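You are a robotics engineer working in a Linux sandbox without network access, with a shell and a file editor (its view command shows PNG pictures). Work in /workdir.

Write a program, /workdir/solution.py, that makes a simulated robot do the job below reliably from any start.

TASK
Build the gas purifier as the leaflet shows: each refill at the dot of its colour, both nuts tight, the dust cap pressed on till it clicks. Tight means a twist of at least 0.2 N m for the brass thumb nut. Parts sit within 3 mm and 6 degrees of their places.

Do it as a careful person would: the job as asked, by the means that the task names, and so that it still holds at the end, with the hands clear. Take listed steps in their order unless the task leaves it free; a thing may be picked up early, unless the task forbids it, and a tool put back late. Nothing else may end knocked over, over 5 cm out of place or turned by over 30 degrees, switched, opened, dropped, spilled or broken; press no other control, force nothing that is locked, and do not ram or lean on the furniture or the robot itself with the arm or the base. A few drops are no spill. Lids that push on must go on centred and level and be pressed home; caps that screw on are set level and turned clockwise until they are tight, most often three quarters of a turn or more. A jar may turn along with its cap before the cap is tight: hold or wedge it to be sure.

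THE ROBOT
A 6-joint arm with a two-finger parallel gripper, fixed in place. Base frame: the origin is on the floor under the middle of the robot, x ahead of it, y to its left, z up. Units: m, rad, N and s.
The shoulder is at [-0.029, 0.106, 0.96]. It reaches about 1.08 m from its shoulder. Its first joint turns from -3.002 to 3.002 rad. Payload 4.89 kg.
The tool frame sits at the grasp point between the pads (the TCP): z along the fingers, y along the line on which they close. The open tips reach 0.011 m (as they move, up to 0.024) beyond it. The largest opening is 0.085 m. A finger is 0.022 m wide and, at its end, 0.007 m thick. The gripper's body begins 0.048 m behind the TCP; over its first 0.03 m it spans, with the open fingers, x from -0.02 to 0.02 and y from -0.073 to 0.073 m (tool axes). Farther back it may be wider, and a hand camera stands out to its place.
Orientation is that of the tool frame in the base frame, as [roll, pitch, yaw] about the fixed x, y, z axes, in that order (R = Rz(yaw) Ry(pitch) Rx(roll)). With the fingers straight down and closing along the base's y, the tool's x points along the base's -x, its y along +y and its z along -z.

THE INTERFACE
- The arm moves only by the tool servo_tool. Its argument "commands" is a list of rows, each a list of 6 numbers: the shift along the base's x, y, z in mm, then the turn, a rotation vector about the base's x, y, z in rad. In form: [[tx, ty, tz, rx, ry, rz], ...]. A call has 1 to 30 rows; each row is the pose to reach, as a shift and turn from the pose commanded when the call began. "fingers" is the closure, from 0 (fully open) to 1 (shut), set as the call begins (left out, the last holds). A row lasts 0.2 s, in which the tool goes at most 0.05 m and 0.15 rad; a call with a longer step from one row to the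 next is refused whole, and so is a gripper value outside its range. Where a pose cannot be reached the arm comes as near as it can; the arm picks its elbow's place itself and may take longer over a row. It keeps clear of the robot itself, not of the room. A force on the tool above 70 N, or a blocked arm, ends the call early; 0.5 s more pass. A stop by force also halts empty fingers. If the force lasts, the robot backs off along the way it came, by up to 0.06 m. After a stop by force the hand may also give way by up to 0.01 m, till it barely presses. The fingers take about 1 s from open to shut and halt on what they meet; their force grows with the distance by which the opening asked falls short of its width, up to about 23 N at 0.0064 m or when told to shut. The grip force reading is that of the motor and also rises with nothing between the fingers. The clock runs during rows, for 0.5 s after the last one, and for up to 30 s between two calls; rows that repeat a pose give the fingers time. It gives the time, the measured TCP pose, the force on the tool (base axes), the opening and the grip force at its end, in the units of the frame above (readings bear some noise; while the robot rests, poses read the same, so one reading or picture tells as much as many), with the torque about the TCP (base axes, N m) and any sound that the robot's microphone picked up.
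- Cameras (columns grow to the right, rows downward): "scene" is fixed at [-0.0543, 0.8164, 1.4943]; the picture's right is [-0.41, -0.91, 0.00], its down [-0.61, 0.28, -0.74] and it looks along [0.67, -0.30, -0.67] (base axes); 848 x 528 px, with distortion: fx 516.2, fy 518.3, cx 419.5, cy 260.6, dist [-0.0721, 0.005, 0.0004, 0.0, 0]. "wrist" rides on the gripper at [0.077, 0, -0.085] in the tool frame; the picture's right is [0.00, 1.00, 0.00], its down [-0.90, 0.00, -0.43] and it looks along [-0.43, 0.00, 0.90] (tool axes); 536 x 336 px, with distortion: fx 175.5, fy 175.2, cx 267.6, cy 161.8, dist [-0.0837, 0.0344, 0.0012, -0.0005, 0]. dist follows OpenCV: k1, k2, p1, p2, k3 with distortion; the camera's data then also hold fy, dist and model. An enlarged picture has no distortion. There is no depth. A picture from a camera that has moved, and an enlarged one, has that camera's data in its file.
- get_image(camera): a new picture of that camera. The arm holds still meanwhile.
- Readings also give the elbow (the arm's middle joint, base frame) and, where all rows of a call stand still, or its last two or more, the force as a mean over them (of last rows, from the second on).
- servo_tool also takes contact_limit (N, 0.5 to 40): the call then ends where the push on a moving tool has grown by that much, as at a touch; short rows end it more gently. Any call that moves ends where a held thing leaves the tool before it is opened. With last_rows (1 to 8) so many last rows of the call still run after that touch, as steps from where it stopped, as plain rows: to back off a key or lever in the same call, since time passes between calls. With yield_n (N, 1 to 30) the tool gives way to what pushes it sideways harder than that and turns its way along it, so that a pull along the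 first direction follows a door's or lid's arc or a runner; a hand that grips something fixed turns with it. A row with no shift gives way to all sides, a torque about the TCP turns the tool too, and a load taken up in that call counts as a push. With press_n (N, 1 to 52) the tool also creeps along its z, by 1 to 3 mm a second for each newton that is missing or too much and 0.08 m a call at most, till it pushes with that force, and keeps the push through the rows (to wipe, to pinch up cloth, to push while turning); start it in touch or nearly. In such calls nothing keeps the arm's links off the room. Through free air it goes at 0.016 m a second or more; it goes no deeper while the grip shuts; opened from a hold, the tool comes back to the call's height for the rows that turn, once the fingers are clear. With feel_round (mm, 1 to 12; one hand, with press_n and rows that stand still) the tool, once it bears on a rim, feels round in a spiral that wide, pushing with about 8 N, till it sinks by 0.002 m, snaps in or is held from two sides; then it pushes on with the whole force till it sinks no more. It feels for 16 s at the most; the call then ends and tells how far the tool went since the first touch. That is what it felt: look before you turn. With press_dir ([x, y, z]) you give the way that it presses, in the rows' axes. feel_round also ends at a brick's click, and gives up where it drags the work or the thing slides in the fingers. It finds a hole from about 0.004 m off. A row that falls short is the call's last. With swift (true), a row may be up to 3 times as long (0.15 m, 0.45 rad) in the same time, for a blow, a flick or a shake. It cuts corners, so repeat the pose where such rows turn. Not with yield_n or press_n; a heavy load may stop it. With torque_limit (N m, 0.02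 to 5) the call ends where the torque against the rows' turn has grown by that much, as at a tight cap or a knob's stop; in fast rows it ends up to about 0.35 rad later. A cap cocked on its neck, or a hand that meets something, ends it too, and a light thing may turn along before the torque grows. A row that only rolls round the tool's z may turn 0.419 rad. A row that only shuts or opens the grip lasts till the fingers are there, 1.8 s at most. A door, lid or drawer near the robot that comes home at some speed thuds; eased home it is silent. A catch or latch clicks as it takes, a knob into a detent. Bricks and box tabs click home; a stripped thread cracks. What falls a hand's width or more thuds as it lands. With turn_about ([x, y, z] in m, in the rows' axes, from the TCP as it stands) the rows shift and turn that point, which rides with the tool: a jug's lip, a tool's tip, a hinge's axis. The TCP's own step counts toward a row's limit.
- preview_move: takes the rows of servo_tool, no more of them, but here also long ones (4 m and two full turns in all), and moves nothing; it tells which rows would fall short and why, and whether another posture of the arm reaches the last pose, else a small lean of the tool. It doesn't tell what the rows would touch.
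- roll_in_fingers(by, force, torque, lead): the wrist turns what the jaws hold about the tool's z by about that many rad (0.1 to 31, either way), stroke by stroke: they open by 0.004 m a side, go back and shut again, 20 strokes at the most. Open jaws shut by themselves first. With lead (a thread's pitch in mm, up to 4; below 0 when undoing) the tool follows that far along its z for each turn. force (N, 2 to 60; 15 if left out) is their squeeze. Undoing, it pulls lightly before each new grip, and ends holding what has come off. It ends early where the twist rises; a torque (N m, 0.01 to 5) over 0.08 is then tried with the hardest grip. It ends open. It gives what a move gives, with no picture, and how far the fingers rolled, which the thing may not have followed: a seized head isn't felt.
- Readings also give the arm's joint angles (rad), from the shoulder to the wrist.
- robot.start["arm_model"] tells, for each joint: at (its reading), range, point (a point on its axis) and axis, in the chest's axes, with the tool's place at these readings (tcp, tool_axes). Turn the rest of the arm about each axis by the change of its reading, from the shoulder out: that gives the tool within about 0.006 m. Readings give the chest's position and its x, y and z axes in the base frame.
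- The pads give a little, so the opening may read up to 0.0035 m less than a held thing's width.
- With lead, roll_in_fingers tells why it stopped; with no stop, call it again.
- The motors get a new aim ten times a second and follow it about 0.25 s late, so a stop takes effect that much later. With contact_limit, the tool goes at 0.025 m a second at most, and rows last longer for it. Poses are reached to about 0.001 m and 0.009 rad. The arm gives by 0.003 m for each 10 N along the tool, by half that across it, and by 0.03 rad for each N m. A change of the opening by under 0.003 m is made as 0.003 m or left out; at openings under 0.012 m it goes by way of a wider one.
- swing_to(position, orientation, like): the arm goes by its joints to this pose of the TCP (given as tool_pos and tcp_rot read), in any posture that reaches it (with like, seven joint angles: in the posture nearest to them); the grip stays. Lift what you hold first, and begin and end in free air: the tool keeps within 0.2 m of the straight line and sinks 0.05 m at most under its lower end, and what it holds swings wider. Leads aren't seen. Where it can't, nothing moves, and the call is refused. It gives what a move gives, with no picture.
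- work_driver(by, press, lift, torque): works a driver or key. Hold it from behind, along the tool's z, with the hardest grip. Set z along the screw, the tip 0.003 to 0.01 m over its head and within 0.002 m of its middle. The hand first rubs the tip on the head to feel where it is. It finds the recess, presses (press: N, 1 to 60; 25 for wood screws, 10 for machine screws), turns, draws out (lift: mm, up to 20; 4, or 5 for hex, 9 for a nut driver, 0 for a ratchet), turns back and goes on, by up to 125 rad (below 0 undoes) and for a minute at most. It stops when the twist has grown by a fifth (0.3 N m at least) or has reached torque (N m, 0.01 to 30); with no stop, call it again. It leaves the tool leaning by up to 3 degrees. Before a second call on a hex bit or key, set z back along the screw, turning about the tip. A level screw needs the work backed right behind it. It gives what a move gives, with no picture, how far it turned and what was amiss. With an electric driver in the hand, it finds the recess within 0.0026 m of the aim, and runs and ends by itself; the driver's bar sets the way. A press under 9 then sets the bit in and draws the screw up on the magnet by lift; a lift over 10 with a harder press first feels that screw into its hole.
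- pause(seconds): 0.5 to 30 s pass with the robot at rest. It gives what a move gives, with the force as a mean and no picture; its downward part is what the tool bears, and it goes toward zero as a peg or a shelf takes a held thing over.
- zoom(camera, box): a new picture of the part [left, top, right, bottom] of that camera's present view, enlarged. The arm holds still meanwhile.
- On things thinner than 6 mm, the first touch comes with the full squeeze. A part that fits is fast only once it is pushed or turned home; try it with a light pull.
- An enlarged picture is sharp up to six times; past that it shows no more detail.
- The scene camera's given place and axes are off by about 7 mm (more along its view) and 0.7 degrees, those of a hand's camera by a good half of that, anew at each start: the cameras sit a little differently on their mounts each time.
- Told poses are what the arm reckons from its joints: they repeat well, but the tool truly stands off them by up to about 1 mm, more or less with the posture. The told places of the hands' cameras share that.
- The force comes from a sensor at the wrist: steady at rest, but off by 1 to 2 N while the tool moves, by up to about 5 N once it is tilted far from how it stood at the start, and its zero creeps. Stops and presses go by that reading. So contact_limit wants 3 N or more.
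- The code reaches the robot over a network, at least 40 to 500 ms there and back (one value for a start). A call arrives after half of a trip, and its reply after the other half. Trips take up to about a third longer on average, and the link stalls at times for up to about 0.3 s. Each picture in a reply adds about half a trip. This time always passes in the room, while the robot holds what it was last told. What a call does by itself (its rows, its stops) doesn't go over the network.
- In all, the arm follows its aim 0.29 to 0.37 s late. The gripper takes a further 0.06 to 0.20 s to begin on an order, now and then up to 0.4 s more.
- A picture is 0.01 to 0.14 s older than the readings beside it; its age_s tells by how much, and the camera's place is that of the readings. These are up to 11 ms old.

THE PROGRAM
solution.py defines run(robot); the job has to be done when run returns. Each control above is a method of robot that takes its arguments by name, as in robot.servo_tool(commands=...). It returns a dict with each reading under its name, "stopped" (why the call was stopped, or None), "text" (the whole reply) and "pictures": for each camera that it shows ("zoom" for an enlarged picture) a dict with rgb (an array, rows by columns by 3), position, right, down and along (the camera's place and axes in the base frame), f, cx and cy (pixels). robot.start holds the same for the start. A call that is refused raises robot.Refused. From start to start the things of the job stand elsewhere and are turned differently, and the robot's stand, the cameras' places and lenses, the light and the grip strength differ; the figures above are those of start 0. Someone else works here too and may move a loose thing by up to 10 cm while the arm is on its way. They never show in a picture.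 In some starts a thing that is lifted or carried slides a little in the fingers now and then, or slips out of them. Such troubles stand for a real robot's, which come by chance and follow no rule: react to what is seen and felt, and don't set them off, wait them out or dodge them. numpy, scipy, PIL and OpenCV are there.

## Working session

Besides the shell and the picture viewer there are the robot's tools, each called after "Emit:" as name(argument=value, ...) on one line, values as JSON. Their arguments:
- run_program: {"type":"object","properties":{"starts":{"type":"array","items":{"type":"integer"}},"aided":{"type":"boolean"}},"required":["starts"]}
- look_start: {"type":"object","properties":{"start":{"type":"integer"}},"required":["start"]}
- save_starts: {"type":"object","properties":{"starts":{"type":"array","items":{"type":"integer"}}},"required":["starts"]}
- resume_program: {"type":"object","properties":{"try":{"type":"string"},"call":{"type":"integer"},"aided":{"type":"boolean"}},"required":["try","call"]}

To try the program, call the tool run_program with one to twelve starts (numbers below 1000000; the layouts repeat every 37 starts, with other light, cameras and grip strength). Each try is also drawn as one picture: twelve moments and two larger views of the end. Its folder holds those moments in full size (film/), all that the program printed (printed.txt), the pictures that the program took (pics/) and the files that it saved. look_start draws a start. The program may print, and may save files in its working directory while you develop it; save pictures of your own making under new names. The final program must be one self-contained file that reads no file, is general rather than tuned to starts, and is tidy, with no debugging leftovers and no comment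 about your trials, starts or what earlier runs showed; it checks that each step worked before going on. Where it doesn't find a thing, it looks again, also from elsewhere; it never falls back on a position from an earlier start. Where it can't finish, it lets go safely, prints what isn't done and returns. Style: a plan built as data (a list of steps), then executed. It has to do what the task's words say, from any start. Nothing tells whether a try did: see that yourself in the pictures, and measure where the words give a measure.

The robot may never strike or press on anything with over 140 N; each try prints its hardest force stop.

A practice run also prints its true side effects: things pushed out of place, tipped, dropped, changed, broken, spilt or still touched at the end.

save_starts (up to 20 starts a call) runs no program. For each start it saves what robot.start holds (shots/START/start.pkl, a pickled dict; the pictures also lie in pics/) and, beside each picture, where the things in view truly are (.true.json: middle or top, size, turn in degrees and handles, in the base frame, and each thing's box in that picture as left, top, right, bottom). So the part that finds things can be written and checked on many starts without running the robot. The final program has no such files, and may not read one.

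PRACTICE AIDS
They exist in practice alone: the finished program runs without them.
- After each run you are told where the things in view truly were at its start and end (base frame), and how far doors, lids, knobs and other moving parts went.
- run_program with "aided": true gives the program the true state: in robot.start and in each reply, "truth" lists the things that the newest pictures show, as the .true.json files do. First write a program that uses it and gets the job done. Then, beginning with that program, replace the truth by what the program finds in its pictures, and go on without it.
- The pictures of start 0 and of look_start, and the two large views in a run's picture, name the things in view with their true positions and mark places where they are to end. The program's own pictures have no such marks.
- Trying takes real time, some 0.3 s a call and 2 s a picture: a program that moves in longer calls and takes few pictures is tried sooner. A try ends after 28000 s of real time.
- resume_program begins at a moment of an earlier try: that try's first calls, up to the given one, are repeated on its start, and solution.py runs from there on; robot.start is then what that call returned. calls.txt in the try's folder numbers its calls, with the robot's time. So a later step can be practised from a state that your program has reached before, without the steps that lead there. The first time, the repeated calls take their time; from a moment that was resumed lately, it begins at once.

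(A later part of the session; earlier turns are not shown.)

```bash
cd /workdir && cat src/40_views.py src/45_fitting.py src/50_planning.py
```

```text
# ---------------------------------------------------------------------------------------------
# Pictures
# ---------------------------------------------------------------------------------------------

def camera_pose(picture):
    return frame(picture["position"], np.stack([picture[k] for k in ("right", "down", "along")], 1))


def pick_pixels(image, pixels):
    flat = np.ascontiguousarray(pixels.reshape(-1, 2), np.float32)
    rows = -(-len(flat) // 256)
    grid = np.resize(flat, (rows, 256, 2))
    values = cv2.remap(image, grid, None, cv2.INTER_LINEAR, borderMode=cv2.BORDER_REPLICATE)
    return values.reshape(rows * 256, -1)[:len(flat)].reshape(*pixels.shape[:-1], *image.shape[2:])


class View:
    """A picture without distortion, with the robot's pose at that time."""

    def __init__(self, camera, picture, tool, opening):
        self.camera, self.rgb, self.tool = camera, picture["rgb"], tool
        self.told, self.f = camera_pose(picture), picture["f"]
        if camera.name == "wrist":      # its place is taken from the tool's, by which the arm is steered
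            self.told[:3, 3] = tool[:3, 3] - self.told[:3, :3] @ inverse(camera.mount)[:3, 3]
        self.centre = np.array([picture["cx"], picture["cy"]])
        self.size = np.array(self.rgb.shape[1::-1])
        self.hand = hand_solids(round(opening / MM))
        self.tints = {}

    @property
    def pose(self):
        return self.told @ self.camera.pose

    @property
    def eye(self):
        return self.pose[:3, 3]

    def project(self, points):
        local = apply(inverse(self.pose), points)
        return self.centre + self.f * local[..., :2] / np.maximum(local[..., 2:], 1e-3)

    def rays(self, pixels):
        flat = (pixels - self.centre) / self.f
        return np.concatenate([flat, np.ones_like(flat[..., :1])], -1) @ self.pose[:3, :3].T

    def inside(self, pixels, border=1):
        return ((pixels >= border) & (pixels < self.size - 1 - border)).all(-1)

    def scale(self, point):
        """Pixels for each metre at that point."""
        return self.f / max(apply(inverse(self.pose), point)[2], 0.05)

    @cached_property
    def logs(self):
        return np.log(cv2.GaussianBlur(self.rgb.astype(np.float32), (0, 0), 0.8) + 12)

    @cached_property
    def colours(self):
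        """Lightness, redness and blueness, as logarithms and against the bench top."""
        red, green, blue = cv2.split(self.logs - self.camera.white.astype(np.float32))
        return green, red - green, blue - green

    def tint(self, rule):
        if rule not in self.tints:
            self.tints[rule] = rule(*self.colours).astype(np.float16)
        return self.tints[rule].astype(np.float32)

    @cached_property
    def clear(self):
        """1 where the fingers do not hide the bench."""
        mask = np.ones(self.rgb.shape[:2], np.uint8)
        for solid in self.hand[:FINGERS_AND_PALM]:
            corners = apply(self.tool, solid.corners)
            corners = corners[apply(inverse(self.pose), corners)[:, 2] > 5 * MM]
            if len(corners) > 2:
                hull = cv2.convexHull(np.clip(self.project(corners), -9999, 9999).astype(np.int32))
                cv2.fillConvexPoly(mask, hull, 0)
        return cv2.erode(mask, np.ones((9, 9), np.uint8))

    def shows(self, pixels):
        column, row = np.moveaxis(np.clip(pixels, 0, self.size - 1).astype(int), -1, 0)
        return self.inside(pixels) & (self.clear[row, column] > 0)


class Camera:
    """One of the two cameras. Its pose is how it truly sits against the place that it is told at."""

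    def __init__(self, arm, name):
        self.arm, self.name, self.lens = arm, name, arm.robot.start["pictures"][name]
        self.mount, self.size = camera_pose(self.lens), np.array(self.lens["rgb"].shape[1::-1])
        if name == "wrist":
            self.mount = inverse(arm.tool) @ self.mount
        self.pose = np.eye(4)
        self.balance(self.lens["rgb"])

    def balance(self, *pictures):
        """Takes the bright part of these pictures, which is the bench top, for white."""
        pixels = np.concatenate([rgb[::3, ::3].reshape(-1, 3) for rgb in pictures])
        self.white = np.log(np.median(pixels[pixels[:, 1] >= np.percentile(pixels[:, 1], 70)], 0) + 12.0)

    def shoot(self, points):
        """An enlarged picture that takes in the points."""
        told = self.arm.tool @ self.mount if self.name == "wrist" else self.mount
        local = apply(inverse(told @ self.pose), points)
        flat = local[:, :2] / np.maximum(local[:, 2:], 0.3 * norm(local)[:, None])
        square = np.minimum((flat ** 2).sum(1, keepdims=True), 2)
        flat *= 1 + self.lens["dist"][0] * square + self.lens["dist"][1] * square ** 2
        pixels = np.clip(flat * self.lens["f"] + [self.lens["cx"], self.lens["cy"]], 0, self.size)
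        low, high = pixels.min(0), pixels.max(0)
        return self.crop((low + high) / 2 / self.size, ((high - low) / self.size).max())

    def crop(self, middle, share):
        """An enlarged picture of that share of the field's width."""
        half = self.size * np.clip(share, 1 / 6, 0.98) / 2
        middle = np.clip(middle * self.size, half, self.size - half)
        box = np.rint(np.r_[middle - half, middle + half]).astype(int).tolist()
        return View(self, self.arm.robot.zoom(camera=self.name, box=box)["pictures"]["zoom"],
                    self.arm.tool, self.arm.opening)

    def tool_for(self, eye, side, tilt):
        """The tool's pose with the hand's camera at the eye and on that side, the fingers tilted away from it."""
        axes = axes_from(heading(side), -np.sin(tilt) * heading(side) - np.cos(tilt) * Z)
        return frame(eye - axes @ self.mount[:3, 3], axes)

# ---------------------------------------------------------------------------------------------
# Fitting a thing's edges to pictures
# ---------------------------------------------------------------------------------------------

@dataclass
class Edges:
    """Points on a thing's edges, and where a picture shows them."""
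    view: View
    thing: Thing
    points: np.ndarray
    normals: np.ndarray
    pixels: np.ndarray
    weights: np.ndarray

    def misses(self):
        shown = self.view.project(apply(self.thing.pose, self.points))
        return ((shown - self.pixels) * self.normals).sum(1)


def open_edges(view, thing, others):
    """The points and tangents of the thing's edges that nothing hides in this view."""
    eye = apply(inverse(thing.pose), view.eye)
    points, tangents = (np.concatenate(part) for part in zip(*thing.kind.edges(eye)))
    keep = view.inside(view.project(apply(thing.pose, points)), 4)
    blockers = [(thing.pose, thing.kind.solids, -0.15 * MM),
                (view.tool, view.hand[:FINGERS_AND_PALM], 1.5 * MM)]
    blockers += [(other.pose, other.kind.solids, 0.3 * MM) for other in others
                 if other is not thing and not other.kind.clear and other.near_line(thing, view.eye)]
    for pose, solids, margin in blockers:
        local, local_eye = apply(inverse(pose) @ thing.pose, points), apply(inverse(pose), view.eye)
        for solid in solids:
            keep &= ~solid.blocks(local, local_eye, margin)
    return points[keep], tangents[keep]


def find_edges(view, thing, reach, others=()):
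    """Looks across each edge of the thing, as far as the reach, for the step in the picture."""
    points, tangents = open_edges(view, thing, others)
    if len(points) < 4:
        return None
    pixels = view.project(apply(thing.pose, points))
    along = unit(view.project(apply(thing.pose, points + 0.1 * MM * tangents)) - pixels)
    normals = along[:, ::-1] * [1, -1]
    span = int(np.clip(reach * view.scale(thing.middle), 2, 40))
    steps = np.arange(-span - 2, span + 3.0)
    grid = (pixels[:, None, None] + steps[:, None, None] * normals[:, None, None]
            + np.arange(-3, 3.1, 1.5)[:, None] * along[:, None, None])
    profile = pick_pixels(view.logs, grid).mean(2) @ thing.kind.channels
    slope = norm(profile[:, 2:] - profile[:, :-2])
    inner, offsets = slope[:, 1:-1], steps[2:-2]
    peaks = (inner >= slope[:, :-2]) & (inner >= slope[:, 2:])
    best = np.argmax(peaks * np.minimum(inner, 0.25) * np.exp(-(offsets / span) ** 2), 1)
    row = np.arange(len(best))
    before, top, after = (slope[row, best + k] for k in range(3))
    offset = offsets[best] + np.clip((after - before) / (2 * (2 * top - before - after) + 1e-9), -1, 1)
    return Edges(view, thing, points, normals, pixels + offset[:, None] * normals,
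                 peaks[row, best] * ramp(top, 0.02, 0.12))


@dataclass
class Freedom:
    """How a pose may change in a fit: the spread of three shifts and of three turns about a point."""
    owner: object
    spread: tuple
    about: np.ndarray
    shift_axes: np.ndarray = field(default_factory=lambda: np.eye(3))
    turn_axes: np.ndarray = field(default_factory=lambda: np.eye(3))

    def __post_init__(self):
        self.first, self.free = self.owner.pose, np.flatnonzero(self.spread)

    def set(self, values):
        change = np.zeros(6)
        change[self.free] = values * np.take(self.spread, self.free)
        self.owner.pose = shifted(turned(self.first, turn(self.turn_axes @ change[3:]), self.about),
                                  self.shift_axes @ change[:3])


def solve(misses, freedoms, values, weigh, rounds=3):
    """Weighted least squares over the freedoms; their spreads hold what the data leave open."""
    cuts = np.cumsum([len(freedom.free) for freedom in freedoms])[:-1]

    def at(trial):
        for freedom, part in zip(freedoms, np.split(trial, cuts)):
            freedom.set(part)
        return misses()

    for _ in range(rounds):
        miss = at(values)
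        slopes = np.stack([(at(values + step) - miss) / 1e-3 for step in 1e-3 * np.eye(len(values))], 1)
        weighted = slopes.T * weigh(miss)
        values = values - np.linalg.solve(weighted @ slopes + np.eye(len(values)), weighted @ miss + values)
    at(values)
    return values


def fit(views, things, freedoms, reach, others=()):
    """Lays the things' edges on the pictures; returns the share of them that the pictures bear out."""
    values = np.zeros(sum(len(freedom.free) for freedom in freedoms))
    share = 0.0
    for span in (reach, reach, max(reach / 2, 0.8 * MM), max(reach / 4, 0.7 * MM), 0.6 * MM):
        found = [find_edges(view, thing, span, others) for view in views for thing in things]
        found = [edges for edges in found if edges]
        if not found:
            return 0.0
        weights = np.concatenate([edges.weights for edges in found])
        scales = np.concatenate([np.full(len(e.weights), e.view.scale(e.thing.middle)) for e in found])
        loose = np.maximum(0.4 * span * scales, 0.7)

        def misses():
            return np.concatenate([edges.misses() for edges in found])

        values = solve(misses, freedoms, values,
                       lambda miss: 0.3 * weights / (1 + (miss / loose) ** 2) ** 2 / loose ** 2)
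        share = float(np.mean(weights * (np.abs(misses()) < np.maximum(0.35 * MM * scales, 1.0))))
    return share



# ---------------------------------------------------------------------------------------------
# Choosing grips and ways
# ---------------------------------------------------------------------------------------------

FIELD_CORNER, FIELD_CELL = np.array([-87, -105, -222]) * MM, 3 * MM
PLAY = 5 * MM               # between each open finger and the part
AMPLE = 16 * MM             # more room than this is no better
CARRY_HEIGHT = 0.19         # above the bench top


@lru_cache(None)
def hand_field(opening_mm):
    points = FIELD_CORNER + FIELD_CELL * np.moveaxis(np.indices((74, 71, 94)), 0, -1)
    return np.min([solid.distance(points) for solid in hand_solids(opening_mm)], 0).astype(np.float32)


def hand_distance(opening, points):
    """The distance of points in the tool frame from the hand; exact up to 0.03 m."""
    cells = (points.reshape(-1, 3) - FIELD_CORNER) / FIELD_CELL
    field_ = hand_field(2 * round(opening / MM / 2))
    return ndimage.map_coordinates(field_, cells.T, order=1, mode="nearest").reshape(points.shape[:-1])


def open_width(kind):
    return kind.hold.width * MM + 2 * PLAY


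def top_grip(kind, tilt=0, higher=0, along=0):
    """The tool's pose in the part's frame, coming from its top; in degrees and mm."""
    hold = kind.hold
    axes = turn(tilt * DEG * Y) @ axes_from(X, -Z)
    pinch = np.array([along, 0, hold.pinch + higher]) * MM
    return frame(pinch - (fingertip(hold.width * MM) - hold.bite * MM) * axes[:, 2], axes)


def side_grip(kind, tilt, pinch, bite):
    """The tool's pose in the part's frame, with the pads' leading corners past its axis by the bite."""
    axes = turn(tilt * DEG * Y) @ axes_from(X, -Z)
    inward = np.sign(axes[0, 2]) * X
    corner = np.array([11 * MM * np.sign(np.round(axes[:, 0] @ inward, 3)), 0, fingertip(kind.hold.width * MM)])
    return frame(pinch * Z + bite * inward - axes @ corner, axes)


def top_grips(kind):
    """Grips from the part's top, each with its cost."""
    if not kind.round:
        return [(top_grip(kind, 0, higher, along), higher + abs(along) / 8)
                for higher in (0, 2.5, 4.5, 6.5) for along in (0, 15, -15, 30, -30)]
    return [(top_grip(kind, tilt, higher * kind.hold.bite), (tilt / 12) ** 2 + 7 * higher)
            for tilt in range(-kind.hold.tilt, kind.hold.tilt + 1, 5) for higher in (0, 0.6)]


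def side_grips(kind, tilts=(45, 35, 55, 25, 62)):
    """Grips across the part's side, each with its cost."""
    deepest, length = min(kind.hold.width / 2 - 2.5, 12) * MM, (kind.body[2] - kind.body[1]) * MM
    return [(side_grip(kind, side * tilt, kind.centre[2] + along * length, share * deepest),
             abs(tilt - tilts[0]) / 15 + 4 * abs(along) + 4 * (1 - share))
            for tilt in tilts for side in (-1, 1) for along in (0, 0.2, -0.2) for share in (1, 0.55)]


def spins(kind, pose):
    """The poses that look the same as this one."""
    ends = [pose]
    if kind.either_end:
        ends.append(pose @ frame(kind.height * Z, turn(np.pi * X)))
    if not kind.round:
        return [end @ frame(axes=turn(angle * Z)) for end in ends for angle in (0, np.pi)]
    steep = abs(pose[2, 2]) > 0.85
    first = 0 if steep else bearing(pose[2, :3])
    angles = np.arange(0, 360, 10 if steep else 180) * DEG
    return [end @ frame(axes=turn((first + angle) * Z)) for end in ends for angle in angles]


@dataclass
class Carry:
    """One grip on a part, from where it is taken to where it is let go."""
    taken: np.ndarray
    grip: np.ndarray
    left: np.ndarray


class Bench:
    """What stands on the bench, and which poses and ways that leaves free."""

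    def __init__(self, linkage, top):
        self.linkage, self.top = linkage, top
        self.things = []
        self.clutter = self.boards = self.bare = np.zeros((0, 3))

    def add(self, thing):
        """Takes the thing in, and with it the points that were seen on it."""
        def apart(points, gap):
            return points[thing.kind.distance(apply(inverse(thing.pose), points)) > gap]

        self.things.append(thing)
        self.clutter, self.boards = apart(self.clutter, 13 * MM), apart(self.boards, 0)

    def obstacles(self, but=None):
        skins = [apply(thing.pose, thing.kind.skin) for thing in self.things if thing is not but]
        return KDTree(np.concatenate([self.clutter, self.boards, *skins]))

    def loose(self, kind):
        return [thing for thing in self.things if thing.kind is kind and not thing.built_in]

    def put_first(self, part):
        self.things.sort(key=lambda thing: thing is not part)

    def free_places(self, part, tilt=0):
        """Poses of the part, tilted so far, on a few bare spots within easy reach that are roomy and near it."""
        obstacles, spots, found = self.obstacles(part).data, self.bare, []
        gaps = KDTree(obstacles[obstacles[:, 2] > self.top + 1.5 * BOARD, :2]).query(spots[:, :2])[0]
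        costs = (np.maximum(0.1 - gaps, 0) + 0.08 * norm(spots - part.middle)
                 + np.maximum(np.abs(norm((spots - self.linkage.root)[:, :2]) - 0.65) - 0.15, 0))
        for spot in spots[np.argsort(costs)]:
            if len(found) < 4 and all(norm(spot - other) > 0.08 for other in found):
                found.append(spot)
        rows = np.array([(*spot[:2], 0, yaw * DEG, tilt * DEG) for spot in found for yaw in range(0, 360, 20)])
        return [frame(centre - axes @ part.kind.centre, axes)
                for centre, axes in zip(*resting_poses(part.kind, rows, self.top))]

    def way_round(self, part):
        """A carry that stands the part upright on a bare spot; one that is upside down may first be laid on its side."""
        grips = top_grips(part.kind) + (side_grips(part.kind) if part.kind.round else [])
        carry = self.best_carry(part, grips, self.free_places(part))
        if not carry and part.pose[2, 2] < -0.3:
            carry = self.best_carry(part, grips, self.free_places(part, 90) + self.free_places(part, -90))
        return carry

    def room(self, tool, opening, obstacles, beneath=0.3 * MM):
        """The room that hand and arm have in this pose; what lies farther beneath the hand is no matter."""
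        hand, posture = apply(tool, hand_corners(round(opening / MM))), self.linkage.solve(tool)
        low, high = hand.min(0) - [AMPLE, AMPLE, beneath], hand.max(0) + AMPLE
        if low[2] < self.top or not posture:
            return -1.0
        near = obstacles.data[obstacles.data[:, 2] > low[2]]
        near = near[((near > low) & (near < high)).all(1)]
        arm = obstacles.query(posture[2], distance_upper_bound=LINK_RADIUS + AMPLE)[0]
        return min(hand_distance(opening, apply(inverse(tool), near)).min(initial=AMPLE),
                   np.minimum(arm, posture[2][:, 2] - self.top).min() - LINK_RADIUS)

    def strain(self, tool, opening, obstacles, rise, limit=np.inf):
        """How cramped it is to come to this pose and to leave it, along the fingers and upward."""
        ups = np.linspace(0, rise, int(rise / (22 * MM)) + 2)[:0:-1]
        way = [tool @ frame(-back * MM * Z) for back in (0, 15, 35, 60)] + [shifted(tool, up * Z) for up in ups]
        worst = 0
        for pose in way:
            room = self.room(pose, opening, obstacles)
            worst = max(worst, 10 * (1 - room / AMPLE) ** 2)
            if room < 1.5 * MM or worst >= limit:
                return np.inf
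        return worst

    def easiest(self, part, poses, grip, obstacles, limit=np.inf, liking=lambda tool: 0):
        """Of these poses of the part in that grip, the least awkward and its cost, if that is under the limit."""
        postures = [(pose, self.linkage.solve(pose @ grip)) for pose in poses if (pose @ grip)[2, 2] < -0.45]
        options = [(0.1 * posture[1] ** 2 + liking(pose @ grip), pose) for pose, posture in postures if posture]
        best = None, np.inf
        for cost, pose in sorted(options, key=lambda pair: pair[0]):
            if cost < limit:
                rise = self.top + CARRY_HEIGHT - apply(pose, part.kind.corners)[:, 2].min()
                cost += self.strain(pose @ grip, open_width(part.kind), obstacles, rise, limit - cost)
            if cost < limit:
                best, limit = (pose, cost), cost
        return best

    def best_carry(self, part, grips, places, liking=lambda tool: 0):
        """The least awkward of the grips with which the part can be taken and left at one of the places."""
        obstacles, best, limit = self.obstacles(part), None, np.inf
        for grip, cost in sorted(grips, key=lambda pair: pair[1]):
            if cost >= limit:
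                break
            if hand_distance(open_width(part.kind), apply(inverse(grip), part.kind.skin)).min() < 2 * MM:
                continue
            taken, taking = self.easiest(part, spins(part.kind, part.pose), grip, obstacles, limit - cost)
            if taken is not None:
                left, leaving = self.easiest(part, places, grip, obstacles, limit - cost - taking, liking)
                if left is not None:
                    best, limit = Carry(taken, grip, left), cost + taking + leaving
                    best.cost = limit
        return best

    def route(self, start, end, opening, load=None, grip=None):
        """Waypoints up, across and down, as low as leaves room; the load rides in the grip."""
        obstacles = self.obstacles(load)

        def lifted(tool, height):
            points = apply(tool, hand_corners(round(opening / MM)))
            if load:
                points = np.concatenate([points, apply(tool @ inverse(grip), load.kind.corners)])
            return shifted(tool, max(self.top + height - points[:, 2].min(), 0) * Z)

        def room(tool):
            gaps = load.kind.distance(apply(grip @ inverse(tool), obstacles.data)) if load else [1]
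            return min(self.room(tool, opening, obstacles, 10 * MM), np.min(gaps))

        tight = [(0, None)]
        for height in CARRY_HEIGHT + np.array([0, 0.04, 0.08, 0.13, -0.04]):
            a, b = lifted(start, height), lifted(end, height)
            middle = self.linkage.blend(a, b)[0](0.5)
            outward = unit((middle[:3, 3] - self.linkage.root) * [1, 1, 0])
            for way in [a, b], *([a, shifted(middle, by * outward), b] for by in (-0.08, -0.18, 0.12)):
                tight.append((min(map(room, self.linkage.rows(way, 25 * MM, 0.2))), way))
                if tight[-1][0] > 10 * MM:
                    return way + [end]
        way = max(tight, key=lambda pair: pair[0])[1]
        if way is None:
            raise Trouble("there is no free way for the arm")
        return way + [end]
```

```bash
cd /workdir && cat src/55_depth.py src/60_finding.py src/62_search.py src/65_scout.py
```

```text
# ---------------------------------------------------------------------------------------------
# The lie of the bench: what stands about, and where it is bare
# ---------------------------------------------------------------------------------------------

STEREO_RANGE = 176          # pixels
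BOARD = 8 * MM              # the thickness of the dark boards


class Chart:
    """A level grid of cells, about the origin of a frame on the bench top."""

    def __init__(self, pose, half, cell=2.5 * MM):
        self.size = (2 * np.array(half) / cell).astype(int)
        self.cell, self.pose = cell, pose @ frame([-half[0], -half[1], 0])

    def point(self, row, column, height=0.0):
        return apply(self.pose, np.stack([column * self.cell, row * self.cell, height + 0 * row], -1))

    def layers(self, views, image_of, height):
        """Each view's image as it falls on the grid at that height, and where it does."""
        found = []
        for view in views:
            origin, across, down = apply(inverse(view.pose), self.point(*np.array([(0, 0, 1), (0, 1, 0)]), height))
            lens = np.array([[view.f, 0, view.centre[0]], [0, view.f, view.centre[1]], [0, 0, 1]])
            warp = lens @ np.stack([across - origin, down - origin, origin], 1)
            found.append([cv2.warpPerspective(image, warp, tuple(self.size), flags=cv2.WARP_INVERSE_MAP | 1)
                          for image in (image_of(view), view.clear.astype(np.float32))])
        return np.array(found).swapaxes(0, 1)

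    def agreed(self, views, image_of, height):
        """What the views agree on at that height: their mean, less half their scatter."""
        values, shown = self.layers(views, image_of, height)
        count = shown.sum(0)
        mean = (values * shown).sum(0) / np.maximum(count, 1)
        scatter = np.sqrt(((values - mean) ** 2 * shown).sum(0) / np.maximum(count, 1))
        return (mean - 0.5 * scatter) * (count > min(len(views), 2) - 0.1)


def fine_detail(view):
    bright = np.exp(view.colours[0])
    return bright - cv2.GaussianBlur(bright, (0, 0), 4)


def stereo(left, right):
    """Points on the patterned surfaces that two views from side by side agree on."""
    baseline = right.eye - left.eye
    axes = axes_from(baseline, unit(cross(baseline, left.pose[:3, 1])))
    column, row = np.meshgrid(np.arange(left.size[0] + STEREO_RANGE), np.arange(left.size[1]))
    flat = (np.stack([column - STEREO_RANGE, row], -1) - left.centre) / left.f
    rays = np.concatenate([flat, np.ones_like(flat[..., :1])], -1) @ axes.T
    details, shown = [], []
    for view in left, right:
        pixels = view.project(view.eye + rays)
        shown.append(view.shows(pixels))
        details.append(pick_pixels(fine_detail(view), pixels) * shown[-1])
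    matcher = cv2.StereoSGBM_create(16, STEREO_RANGE - 16, 7, 400, 3200, 1, 63, 15, 60, 1)
    shift = matcher.compute(*(np.clip(128 + 500 * detail, 0, 255).astype(np.uint8) for detail in details)) / 16
    patterned = cv2.blur(np.abs(cv2.Sobel(details[0], -1, 1, 0)), (7, 7)) > 0.05
    good = (shift > 16) & patterned & shown[0] & shown[1][row, np.maximum(column - shift, 0).astype(int)]
    return left.eye + rays[good] * (left.f * norm(baseline) / shift[good])[:, None]


def find_clutter(views, zone):
    """Points on all that stands up from the bench, where two pairs in a row of views agree."""
    cell, corner, shape = 6 * MM, np.array([-0.72, -0.3, 16 * MM]), (240, 130, 46)
    filled, backed = np.zeros(shape, bool), np.zeros(shape, np.uint8)
    for left, right in zip(views, views[1:]):
        cells = np.floor((apply(inverse(zone), stereo(left, right)) - corner) / cell).astype(int)
        counts = np.zeros(shape, np.uint16)
        np.add.at(counts, tuple(cells[((cells >= 0) & (cells < shape)).all(1)].T), 1)
        filled |= counts > 2
        backed += ndimage.binary_dilation(counts > 2)
    labels = ndimage.label(filled & (backed > 1), np.ones((3, 3, 3)))[0]
    solid = (labels > 0) & (np.bincount(labels.ravel())[labels] >= 8)
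    return apply(zone, corner + (np.argwhere(solid) + 0.5) * cell)


def find_boards(views, chart):
    """Points on the tops of the dark boards."""
    dark = chart.agreed(views, lambda view: ramp(view.colours[0], -0.45, -0.6), BOARD) > 0.6
    rows, columns = np.nonzero(ndimage.binary_opening(dark, iterations=3)[::2, ::2])
    return chart.point(2 * rows, 2 * columns, BOARD)


def find_bare(views, chart):
    """Points on the bench top around which the views show nothing but its speckle."""
    details, shown = chart.layers(views, fine_detail, 0)
    lights = chart.layers(views, lambda view: view.colours[0], 0)[0]
    bare = np.zeros(details.shape[1:], bool)
    for k in range(len(views) - 1):
        a, b = details[k:k + 2]
        ab, aa, bb = (cv2.GaussianBlur(product, (0, 0), 3) for product in (a * b, a * a, b * b))
        bare |= ((ab > 0.25 * (aa + bb)) & (aa < 0.05 ** 2) & (shown[k:k + 2].min(0) > 0.9)
                 & (lights[k:k + 2].min(0) > -0.45))
    width = ndimage.distance_transform_edt(np.pad(ndimage.binary_closing(bare, iterations=3), 1))[1:-1, 1:-1]
    rows, columns = np.nonzero(width[::4, ::4] * chart.cell > 35 * MM)
    return chart.point(4 * rows, 4 * columns)


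# ---------------------------------------------------------------------------------------------
# Finding things in pictures
# ---------------------------------------------------------------------------------------------

def blobs(view, rule):
    """The middles of the patches of a tint."""
    _, _, sizes, middles = cv2.connectedComponentsWithStats((view.tint(rule) > 0.4).astype(np.uint8))
    return middles[1:][sizes[1:, cv2.CC_STAT_AREA] >= 10]


def dots_shown(view, pose):
    """How plainly the view shows each of the base's three dots, from 0 to 1."""
    rings = np.stack([circle(np.zeros(3), radius * MM, 12)[0] for radius in (3.5, 10.5)])
    pixels = view.project(apply(pose, DOTS[:, None, None] + rings))
    images = view.tint(BLUE), view.tint(GREEN), -view.colours[0] / 0.7
    steps = [np.subtract(*np.median(pick_pixels(image, dot), 1)) for image, dot in zip(images, pixels)]
    return np.clip(steps, 0, 1) * view.shows(pixels[:, 0]).all(1)


def sight_base(view):
    """The base's pose by its row of dots, whose spacing tells how far off they are; None if not in view."""
    best, found = 0.4, None
    for blue in view.rays(blobs(view, BLUE)):
        for green in view.rays(blobs(view, GREEN)):
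            if max(blue[2], green[2]) > -0.2:
                continue
            step = green / -green[2] - blue / -blue[2]
            drop = norm(DOTS[1] - DOTS[0]) / (norm(step) + 1e-9)
            pose = frame(view.eye + drop * green / -green[2] - DOTS[1], axes_from(step, Z))
            if 0.6 < pose[2, 3] < 0.9 and dots_shown(view, pose).min() > best:
                best, found = dots_shown(view, pose).min(), pose
    return found


def outline(kind, centres, axes, eye):
    """Points a little inside and a little outside the tinted body's outline, for many poses at once."""
    radius, half = kind.body[0] * MM, (kind.body[2] - kind.body[1]) / 2 * MM
    sight = unit(centres - eye)
    side = unit(cross(axes, sight) + 1e-6)
    along = cross(sight, side)
    angle = np.linspace(0, 2 * np.pi, 14, False) + np.pi / 14
    rungs = np.linspace(-0.8, 0.8, int(half / (9 * MM)))
    cos = np.r_[np.cos(angle), 0 * rungs, 0 * rungs][:, None]
    sin = np.r_[np.sin(angle), np.ones_like(rungs), -np.ones_like(rungs)][:, None]
    ends = np.r_[np.sign(np.cos(angle)), rungs, rungs][:, None]
    squash = np.abs((axes * sight).sum(1))[:, None, None] * kind.round
    spine = centres[:, None] + half * ends * axes[:, None]
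    border = spine + radius * (squash * cos * along[:, None] + sin * side[:, None])
    outward = unit(cos * along[:, None] + squash * sin * side[:, None] + (cos == 0) * sin * side[:, None])
    inside = [border - 2.5 * MM * outward]
    if kind is not RING:
        inside.append(0.5 * inside[0] + 0.5 * (0.3 * centres[:, None] + 0.7 * spine))
    return np.concatenate(inside, 1), border + 3 * MM * outward - kind.skirt * MM * (ends == -1) * axes[:, None]


def contrast(kind, views, centres, axes):
    """By how much the tint inside the outline exceeds that around it, as a mean over the views."""
    total, count = np.zeros(len(centres)), np.zeros(len(centres))
    for view in views:
        means, weight = [], 1
        for points in outline(kind, centres, axes, view.eye):
            pixels = view.project(points)
            shown = view.shows(pixels)
            means.append((pick_pixels(view.tint(kind.tint), pixels) * shown).sum(1) / (shown.sum(1) + 1e-6))
            weight = weight * ramp(shown.mean(1), 0.3, 0.9)
        total, count = total + weight * (means[0] - means[1]), count + weight
    return total / np.maximum(count, min(len(views), 2) * 0.6)


def resting_poses(kind, values, top):
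    """Centres and axes for rows of (x, y, height of the lowest point, heading, tilt)."""
    axes = Rotation.from_euler("yz", values[:, [4, 3]]).as_matrix()
    sunk = (axes[:, 2] @ (kind.corners - kind.centre).T).min(1)
    return np.c_[values[:, :2], top + values[:, 2] - sunk], axes


def climb(kind, views, start, spread, top, highest):
    """Hill climbing on the contrast, by random tries that gather where the best ones lay."""
    chance, mean, shape = np.random.default_rng(0), np.array(start, float), np.diag(spread)
    for _ in range(3 * np.count_nonzero(spread) - 3):
        tries = mean + chance.normal(size=(70, len(shape))) @ shape
        tries[:, 2] = np.clip(tries[:, 2], 0, highest)
        centres, axes = resting_poses(kind, tries, top)
        scores = contrast(kind, views, centres, axes @ kind.axis)
        best = np.argsort(-scores)[:10]
        shape = np.r_[0.55 * shape, 0.27 * (tries[best] - mean)]
        mean = tries[best].mean(0)
    centres, axes = resting_poses(kind, mean[None], top)
    return scores[best].mean(), frame(centres[0] - axes[0] @ kind.centre, axes[0])


def guesses(kind, views, seed, top, highest):
    """Poses near the seed that explain the tint: (contrast, pose, whether it rests flat)."""
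    reach = 0.2 * min(kind.extent, 60 * MM) + 2 * MM

    def search(tilt, leeway, ceiling, headings):
        starts = np.array([(*seed[:2], ceiling / 2, yaw * DEG, tilt * DEG) for yaw in headings])
        centres, axes = resting_poses(kind, starts, top)
        start = starts[np.argmax(contrast(kind, views, centres, axes @ kind.axis))]
        swivel = 0 if len(headings) == 1 else 0.2 if kind.round else 0.06
        spread = (reach, reach, ceiling / 3, swivel, leeway)
        return *climb(kind, views, start, spread, top, ceiling), not leeway

    around, low = range(0, 360, 15), highest - 8 * MM
    if not kind.round:
        return [search(0, 0.02, highest, around)]
    found = [search(0, 0, highest, [0])]
    if found[0][0] < 0.85:
        found += [search(90, 0, low, around), search(60 if kind.height > 0.05 else 35, 0.3, low, around)]
    for score, pose, flat in found[1:]:
        over = turned(pose, turn(np.pi * pose[:3, 1]), apply(pose, kind.centre))
        if not kind.either_end and apply(over, kind.corners)[:, 2].min() > top - 4 * MM:
            found.append((score, over, flat))
    return found


def seeds(kind, views, chart, highest):
    """Points where the views agree on a patch of the kind's tint, the plainest first."""
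    radius = kind.body[0] * MM
    heights = np.arange(min(radius, kind.centre[2]), kind.centre[2] + highest, 12 * MM)
    maps = []
    for height in heights:
        agreed = chart.agreed(views, lambda view: view.tint(kind.tint), height)
        width = (radius if kind.round else 3 * radius) / chart.cell
        maps.append(cv2.GaussianBlur(agreed, (0, 0), 0.7 * width) - cv2.GaussianBlur(agreed, (0, 0), 1.6 * width))
    best, level = np.max(maps, 0), np.argmax(maps, 0)
    rows, columns = np.nonzero((best == ndimage.maximum_filter(best, int(2 * width) + 1)) & (best > 0.03))
    order = np.argsort(-best[rows, columns])
    return chart.point(rows, columns, heights[level[rows, columns]])[order]


def sharpen(thing, views, others, flat, shift=3 * MM, lift=3 * MM, tilt=0.08):
    """Fits a thing's edges; returns the share of them that is borne out. Flat things keep their tilt."""
    if not thing.kind.round:
        turns, axes = (tilt / 4, tilt / 4, 0.04), thing.pose[:3, :3]
    elif flat:
        turns, axes = (0, 0, tilt * (abs(thing.pose[2, 2]) < 0.5)), np.eye(3)
    else:
        turns, axes = (tilt, tilt, 0), thing.pose[:3, :3]
    freedom = Freedom(thing, (shift, shift, lift, *turns), thing.middle, turn_axes=axes)
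    return fit(views, [thing], [freedom], 2.5 * MM, others)


def overlap(a, b):
    return a.kind.distance(apply(inverse(a.pose) @ b.pose, 0.7 * b.kind.skin + 0.3 * b.kind.middle)).min() < 0


def rate(thing, views):
    kind = thing.kind
    return contrast(kind, views, apply(thing.pose, kind.centre)[None], (thing.pose[:3, :3] @ kind.axis)[None])[0]


def identify(kind, views, seed, known, top, highest):
    """The likeliest thing of the kind near the seed, and how sure it is: contrast and edges, up to 1 each."""
    options = guesses(kind, views, seed, top, highest)
    least = max(0.25, max(option[0] for option in options) - 0.2)
    best = (0.0, None)
    for score, pose, flat in options:
        if score >= least:
            thing = Thing(kind, pose)
            share = sharpen(thing, views, known, flat)
            sunk = max(top - thing.corners[:, 2].min() - 2 * MM, 0)
            sureness = rate(thing, views) + share - 0.15 * (kind.round and not flat) - 30 * sunk
            thing.note = (round(score, 2), round(share, 2), flat)
            best = max(best, (sureness, thing), key=lambda pair: pair[0])
    return best


def find_parts(kind, count, views, chart, known, highest=18 * MM):
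    """Things of the kind that are none of the known ones, the surest first, with how sure they are."""
    found = []
    fresh = [seed for seed in seeds(kind, views, chart, highest)
             if all(thing.kind.distance(apply(inverse(thing.pose), seed)) > 4 * MM for thing in known)]
    for seed in fresh[:count + 4]:
        near = [view for view in views if view.shows(view.project(seed))]
        sureness, thing = identify(kind, near, seed, known, chart.pose[2, 3], highest)
        if sureness > 0.7 and not any(overlap(other, thing) for other in known):
            rivals = [pair for pair in found if overlap(pair[1], thing)]
            if all(sureness > pair[0] for pair in rivals):
                found = [pair for pair in found if pair not in rivals] + [(sureness, thing)]
        if sum(pair[0] > 1.3 for pair in found) >= count:
            break
    return sorted(found, key=lambda pair: -pair[0])


# ---------------------------------------------------------------------------------------------
# Looking over the bench
# ---------------------------------------------------------------------------------------------

STOCK = ((BAR, 1), (RING, 3), (CAP, 1), (NUT, 2), (FRIT, 3), *((kind, 1) for kind in REFILLS), (HEAD, 3), (SLEEVE, 3))
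SWEEP_HEIGHT, LOOK_HEIGHT = 0.42, 0.30


def padded(points, by):
    return np.concatenate([points + by * step for step in (X, -X, Y, -Y)])


class Scout:
    """Finds the base and the parts, and takes the arm about among them."""

    def __init__(self, robot):
        self.robot, self.arm = robot, Arm(robot)
        self.wrist, self.scene = Camera(self.arm, "wrist"), Camera(self.arm, "scene")
        self.bench = self.base = self.load = self.grip = None

    def go(self, *way, **options):
        stopped = self.arm.move(*way, **options)
        if stopped:
            raise Trouble(stopped)

    def travel(self, tool, opening=None):
        self.go(*self.bench.route(self.arm.tool, tool, max(self.arm.opening, opening or 0), self.load, self.grip),
                opening=opening)

    def zone(self, point):
        """A frame at the point whose y leads away from the robot."""
        return frame(point, axes_from(cross(point - self.arm.linkage.root, Z), Z))

    def station(self, zone, eye, tilt):
        """The tool's pose with its camera at a place in the zone, on the robot's side."""
        return self.wrist.tool_for(apply(zone, eye), bearing(-zone[:3, 1]), tilt)

    def rise_to(self, tool):
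        """Goes to a pose high over the bench, and never lower on the way than it is."""
        self.go(shifted(self.arm.tool, max(tool[2, 3] - self.arm.tool[2, 3], 0) * Z), tool, rest=2)

    def sightings(self):
        """Pictures in which to seek the base: the scene camera's, then the hand's from along the bench."""
        tiles = [np.array([x, y]) for y in (0.5, 0.75, 0.25) for x in (0.5, 0.25, 0.75)]
        yield self.scene.crop(tiles[0], 1)
        for tile in tiles:
            yield self.scene.crop(tile, 0.5)
        root = self.arm.linkage.root
        ahead = bearing(apply(self.scene.mount, Z) - root)
        for aside in (0, 25, -25, 50, -50):
            zone = self.zone(root + 0.7 * heading(ahead + aside * DEG))
            self.rise_to(self.station(zone, (0, -0.08, 0.22), 0))
            for tile in tiles[0], tiles[6]:
                view = self.wrist.crop(tile, 0.5)
                self.wrist.balance(view.rgb)
                yield view

    def find_base(self):
        for view in self.sightings():
            pose = sight_base(view)
            log("sight", pose is not None, view=view)
            if pose is not None:
                return Thing(BASE, pose)
        raise Trouble("the base is nowhere to be seen")

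    def calibrate(self):
        """Finds how the hand's camera sits, and just where the base stands, from five sides of its dots."""
        base, dot = self.base, apply(self.base.pose, DOTS[1])
        home = bearing(self.arm.linkage.root - dot)
        tools = [frame(dot + 0.24 * Z, axes_from(heading(home + side * DEG), -Z)) for side in (110, 0, -110)]
        for side, lean in (home - 60 * DEG, 40 * DEG), (home + 40 * DEG, -2 * DEG):
            eye = dot + 0.36 * (np.sin(lean) * heading(side) + np.cos(lean) * Z)
            tools.append(self.wrist.tool_for(eye, side, lean - 25 * DEG))
        self.rise_to(tools[0])
        view = self.wrist.shoot(padded(apply(base.pose, DOTS), 0.09))
        self.wrist.balance(view.rgb)
        pose = sight_base(view)
        log("first", pose is not None, view=view)
        base.pose = base.pose if pose is None else pose
        views = []
        for tool in tools:
            self.go(tool, rest=2)
            views.append(self.wrist.shoot(padded(apply(base.pose, DOTS), 25 * MM)))
            log("calview", view=views[-1])
        seen = [(view, view.project(apply(pose, DOTS[:2])))
                for view, pose in zip(views, map(sight_base, views)) if pose is not None]
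        if len(seen) < 2:
            raise Trouble("the hand's camera does not show the base's dots")

        def freedoms():
            return [Freedom(self.wrist, (0.005,) * 3 + (0.01,) * 3, np.zeros(3)),
                    Freedom(base, (0.02, 0.02, 0.02, 0, 0, 0.1), base.middle)]

        solve(lambda: np.concatenate([(view.project(apply(base.pose, DOTS[:2])) - at).ravel() for view, at in seen]),
              freedoms(), np.zeros(10), lambda miss: 1 / (1 + (miss / 5) ** 2), 6)
        share = fit(views, [base], freedoms(), 1.5 * MM)
        log("cal", share, base.pose[2, 3] / MM, self.wrist.pose[:3, 3] / MM, turn_vector(self.wrist.pose[:3, :3]) / MM, view=views[0], things=[base])
        if share < 0.4:
            raise Trouble("the views of the base's dots do not agree")

    def sweep(self, highest=18 * MM):
        """Looks along the bench in two rows, and maps what stands on it and all the loose parts."""
        bench, near, far = self.bench, [], []
        zone = self.zone(np.r_[self.base.middle[:2], bench.top])
        self.rise_to(self.station(zone, (-0.4, -0.16, SWEEP_HEIGHT), 0))
        for along in np.linspace(-0.4, 0.4, 5):
            self.go(self.station(zone, (along, -0.16, SWEEP_HEIGHT), 0))
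            near.append(self.wrist.crop(np.array([0.5, 0.31]), 0.6))
            log("near", view=near[-1])
        for along in np.linspace(0.44, -0.44, 9):
            self.go(self.station(zone, (along, -0.06, SWEEP_HEIGHT), 18 * DEG))
            far.append(self.wrist.crop(np.array([0.5, 0.38]), 0.55))
            log("far", view=far[-1])
        views, chart = near + far, Chart(zone, (0.62, 0.33))
        self.wrist.balance(*(view.rgb for view in views))
        bench.clutter, bench.boards, bench.bare = find_clutter(far, zone), find_boards(views, chart), find_bare(views, chart)
        fixed, bench.things = [thing for thing in bench.things if thing is self.base or thing.built_in], []
        for thing in fixed:
            bench.add(thing)
        for kind, count in STOCK:
            count -= sum(thing.kind is kind for thing in fixed)
            for sureness, thing in find_parts(kind, count, views, chart, bench.things, highest)[:count]:
                log("found", kind.name, sureness, thing.middle / MM, np.arccos(thing.pose[2, 2]) / DEG)
                bench.add(thing)

    def survey(self):
        self.base = self.find_base()
        self.calibrate()
        self.bench = Bench(self.arm.linkage, self.base.pose[2, 3])
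        self.bench.add(self.base)
        self.sweep()

    def look_round(self, points):
        """Three pictures of the points, from well apart."""
        middle, views, obstacles = points.mean(0), [], self.bench.obstacles()
        zone = self.zone(np.r_[middle[:2], self.bench.top])
        first = np.sign(apply(inverse(zone), self.arm.tool[:3, 3])[0]) or 1
        for aside, back in (0.11 * first, 0.02), (0, 0.17), (-0.11 * first, 0.02):
            height = max(LOOK_HEIGHT, middle[2] - self.bench.top + 0.2)
            tools = (self.station(zone, (aside, -back - more, height + up),
                                  max(np.arctan((back + more) / (height + up)) - 12 * DEG, 0))
                     for up in (0, 0.08) for more in (0, 0.05, -0.05, 0.1, -0.1, 0.15, 0.2))
            tool = next((t for t in tools if self.bench.room(t, FULL_OPENING, obstacles, AMPLE) >= AMPLE), None)
            if tool is not None:
                self.travel(tool, FULL_OPENING)
                views.append(self.wrist.shoot(points))
                log("round", view=views[-1])
        return views

    def seek(self, kind, middle, radius, highest):
        """The loose part of the kind, new to the map, that is seen within the radius of a point; or None."""
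        views = self.look_round(padded(middle + np.array([-Z, Z]) * kind.height / 2, radius))
        chart = Chart(frame(np.r_[middle[:2], self.bench.top]), (radius, radius))
        found = find_parts(kind, 1, views, chart, self.bench.things, highest) if len(views) > 1 else []
        for sureness, thing in found[:1]:
            log("seek", kind.name, sureness, thing.note, (thing.middle - middle) / MM, (thing.corners[:, 2].min() - self.bench.top) / MM, np.arccos(thing.pose[2, 2]) / DEG, view=views[1], things=[thing])
            self.bench.add(thing)
            return thing
        log("seek", kind.name, "not found")
        return None
```

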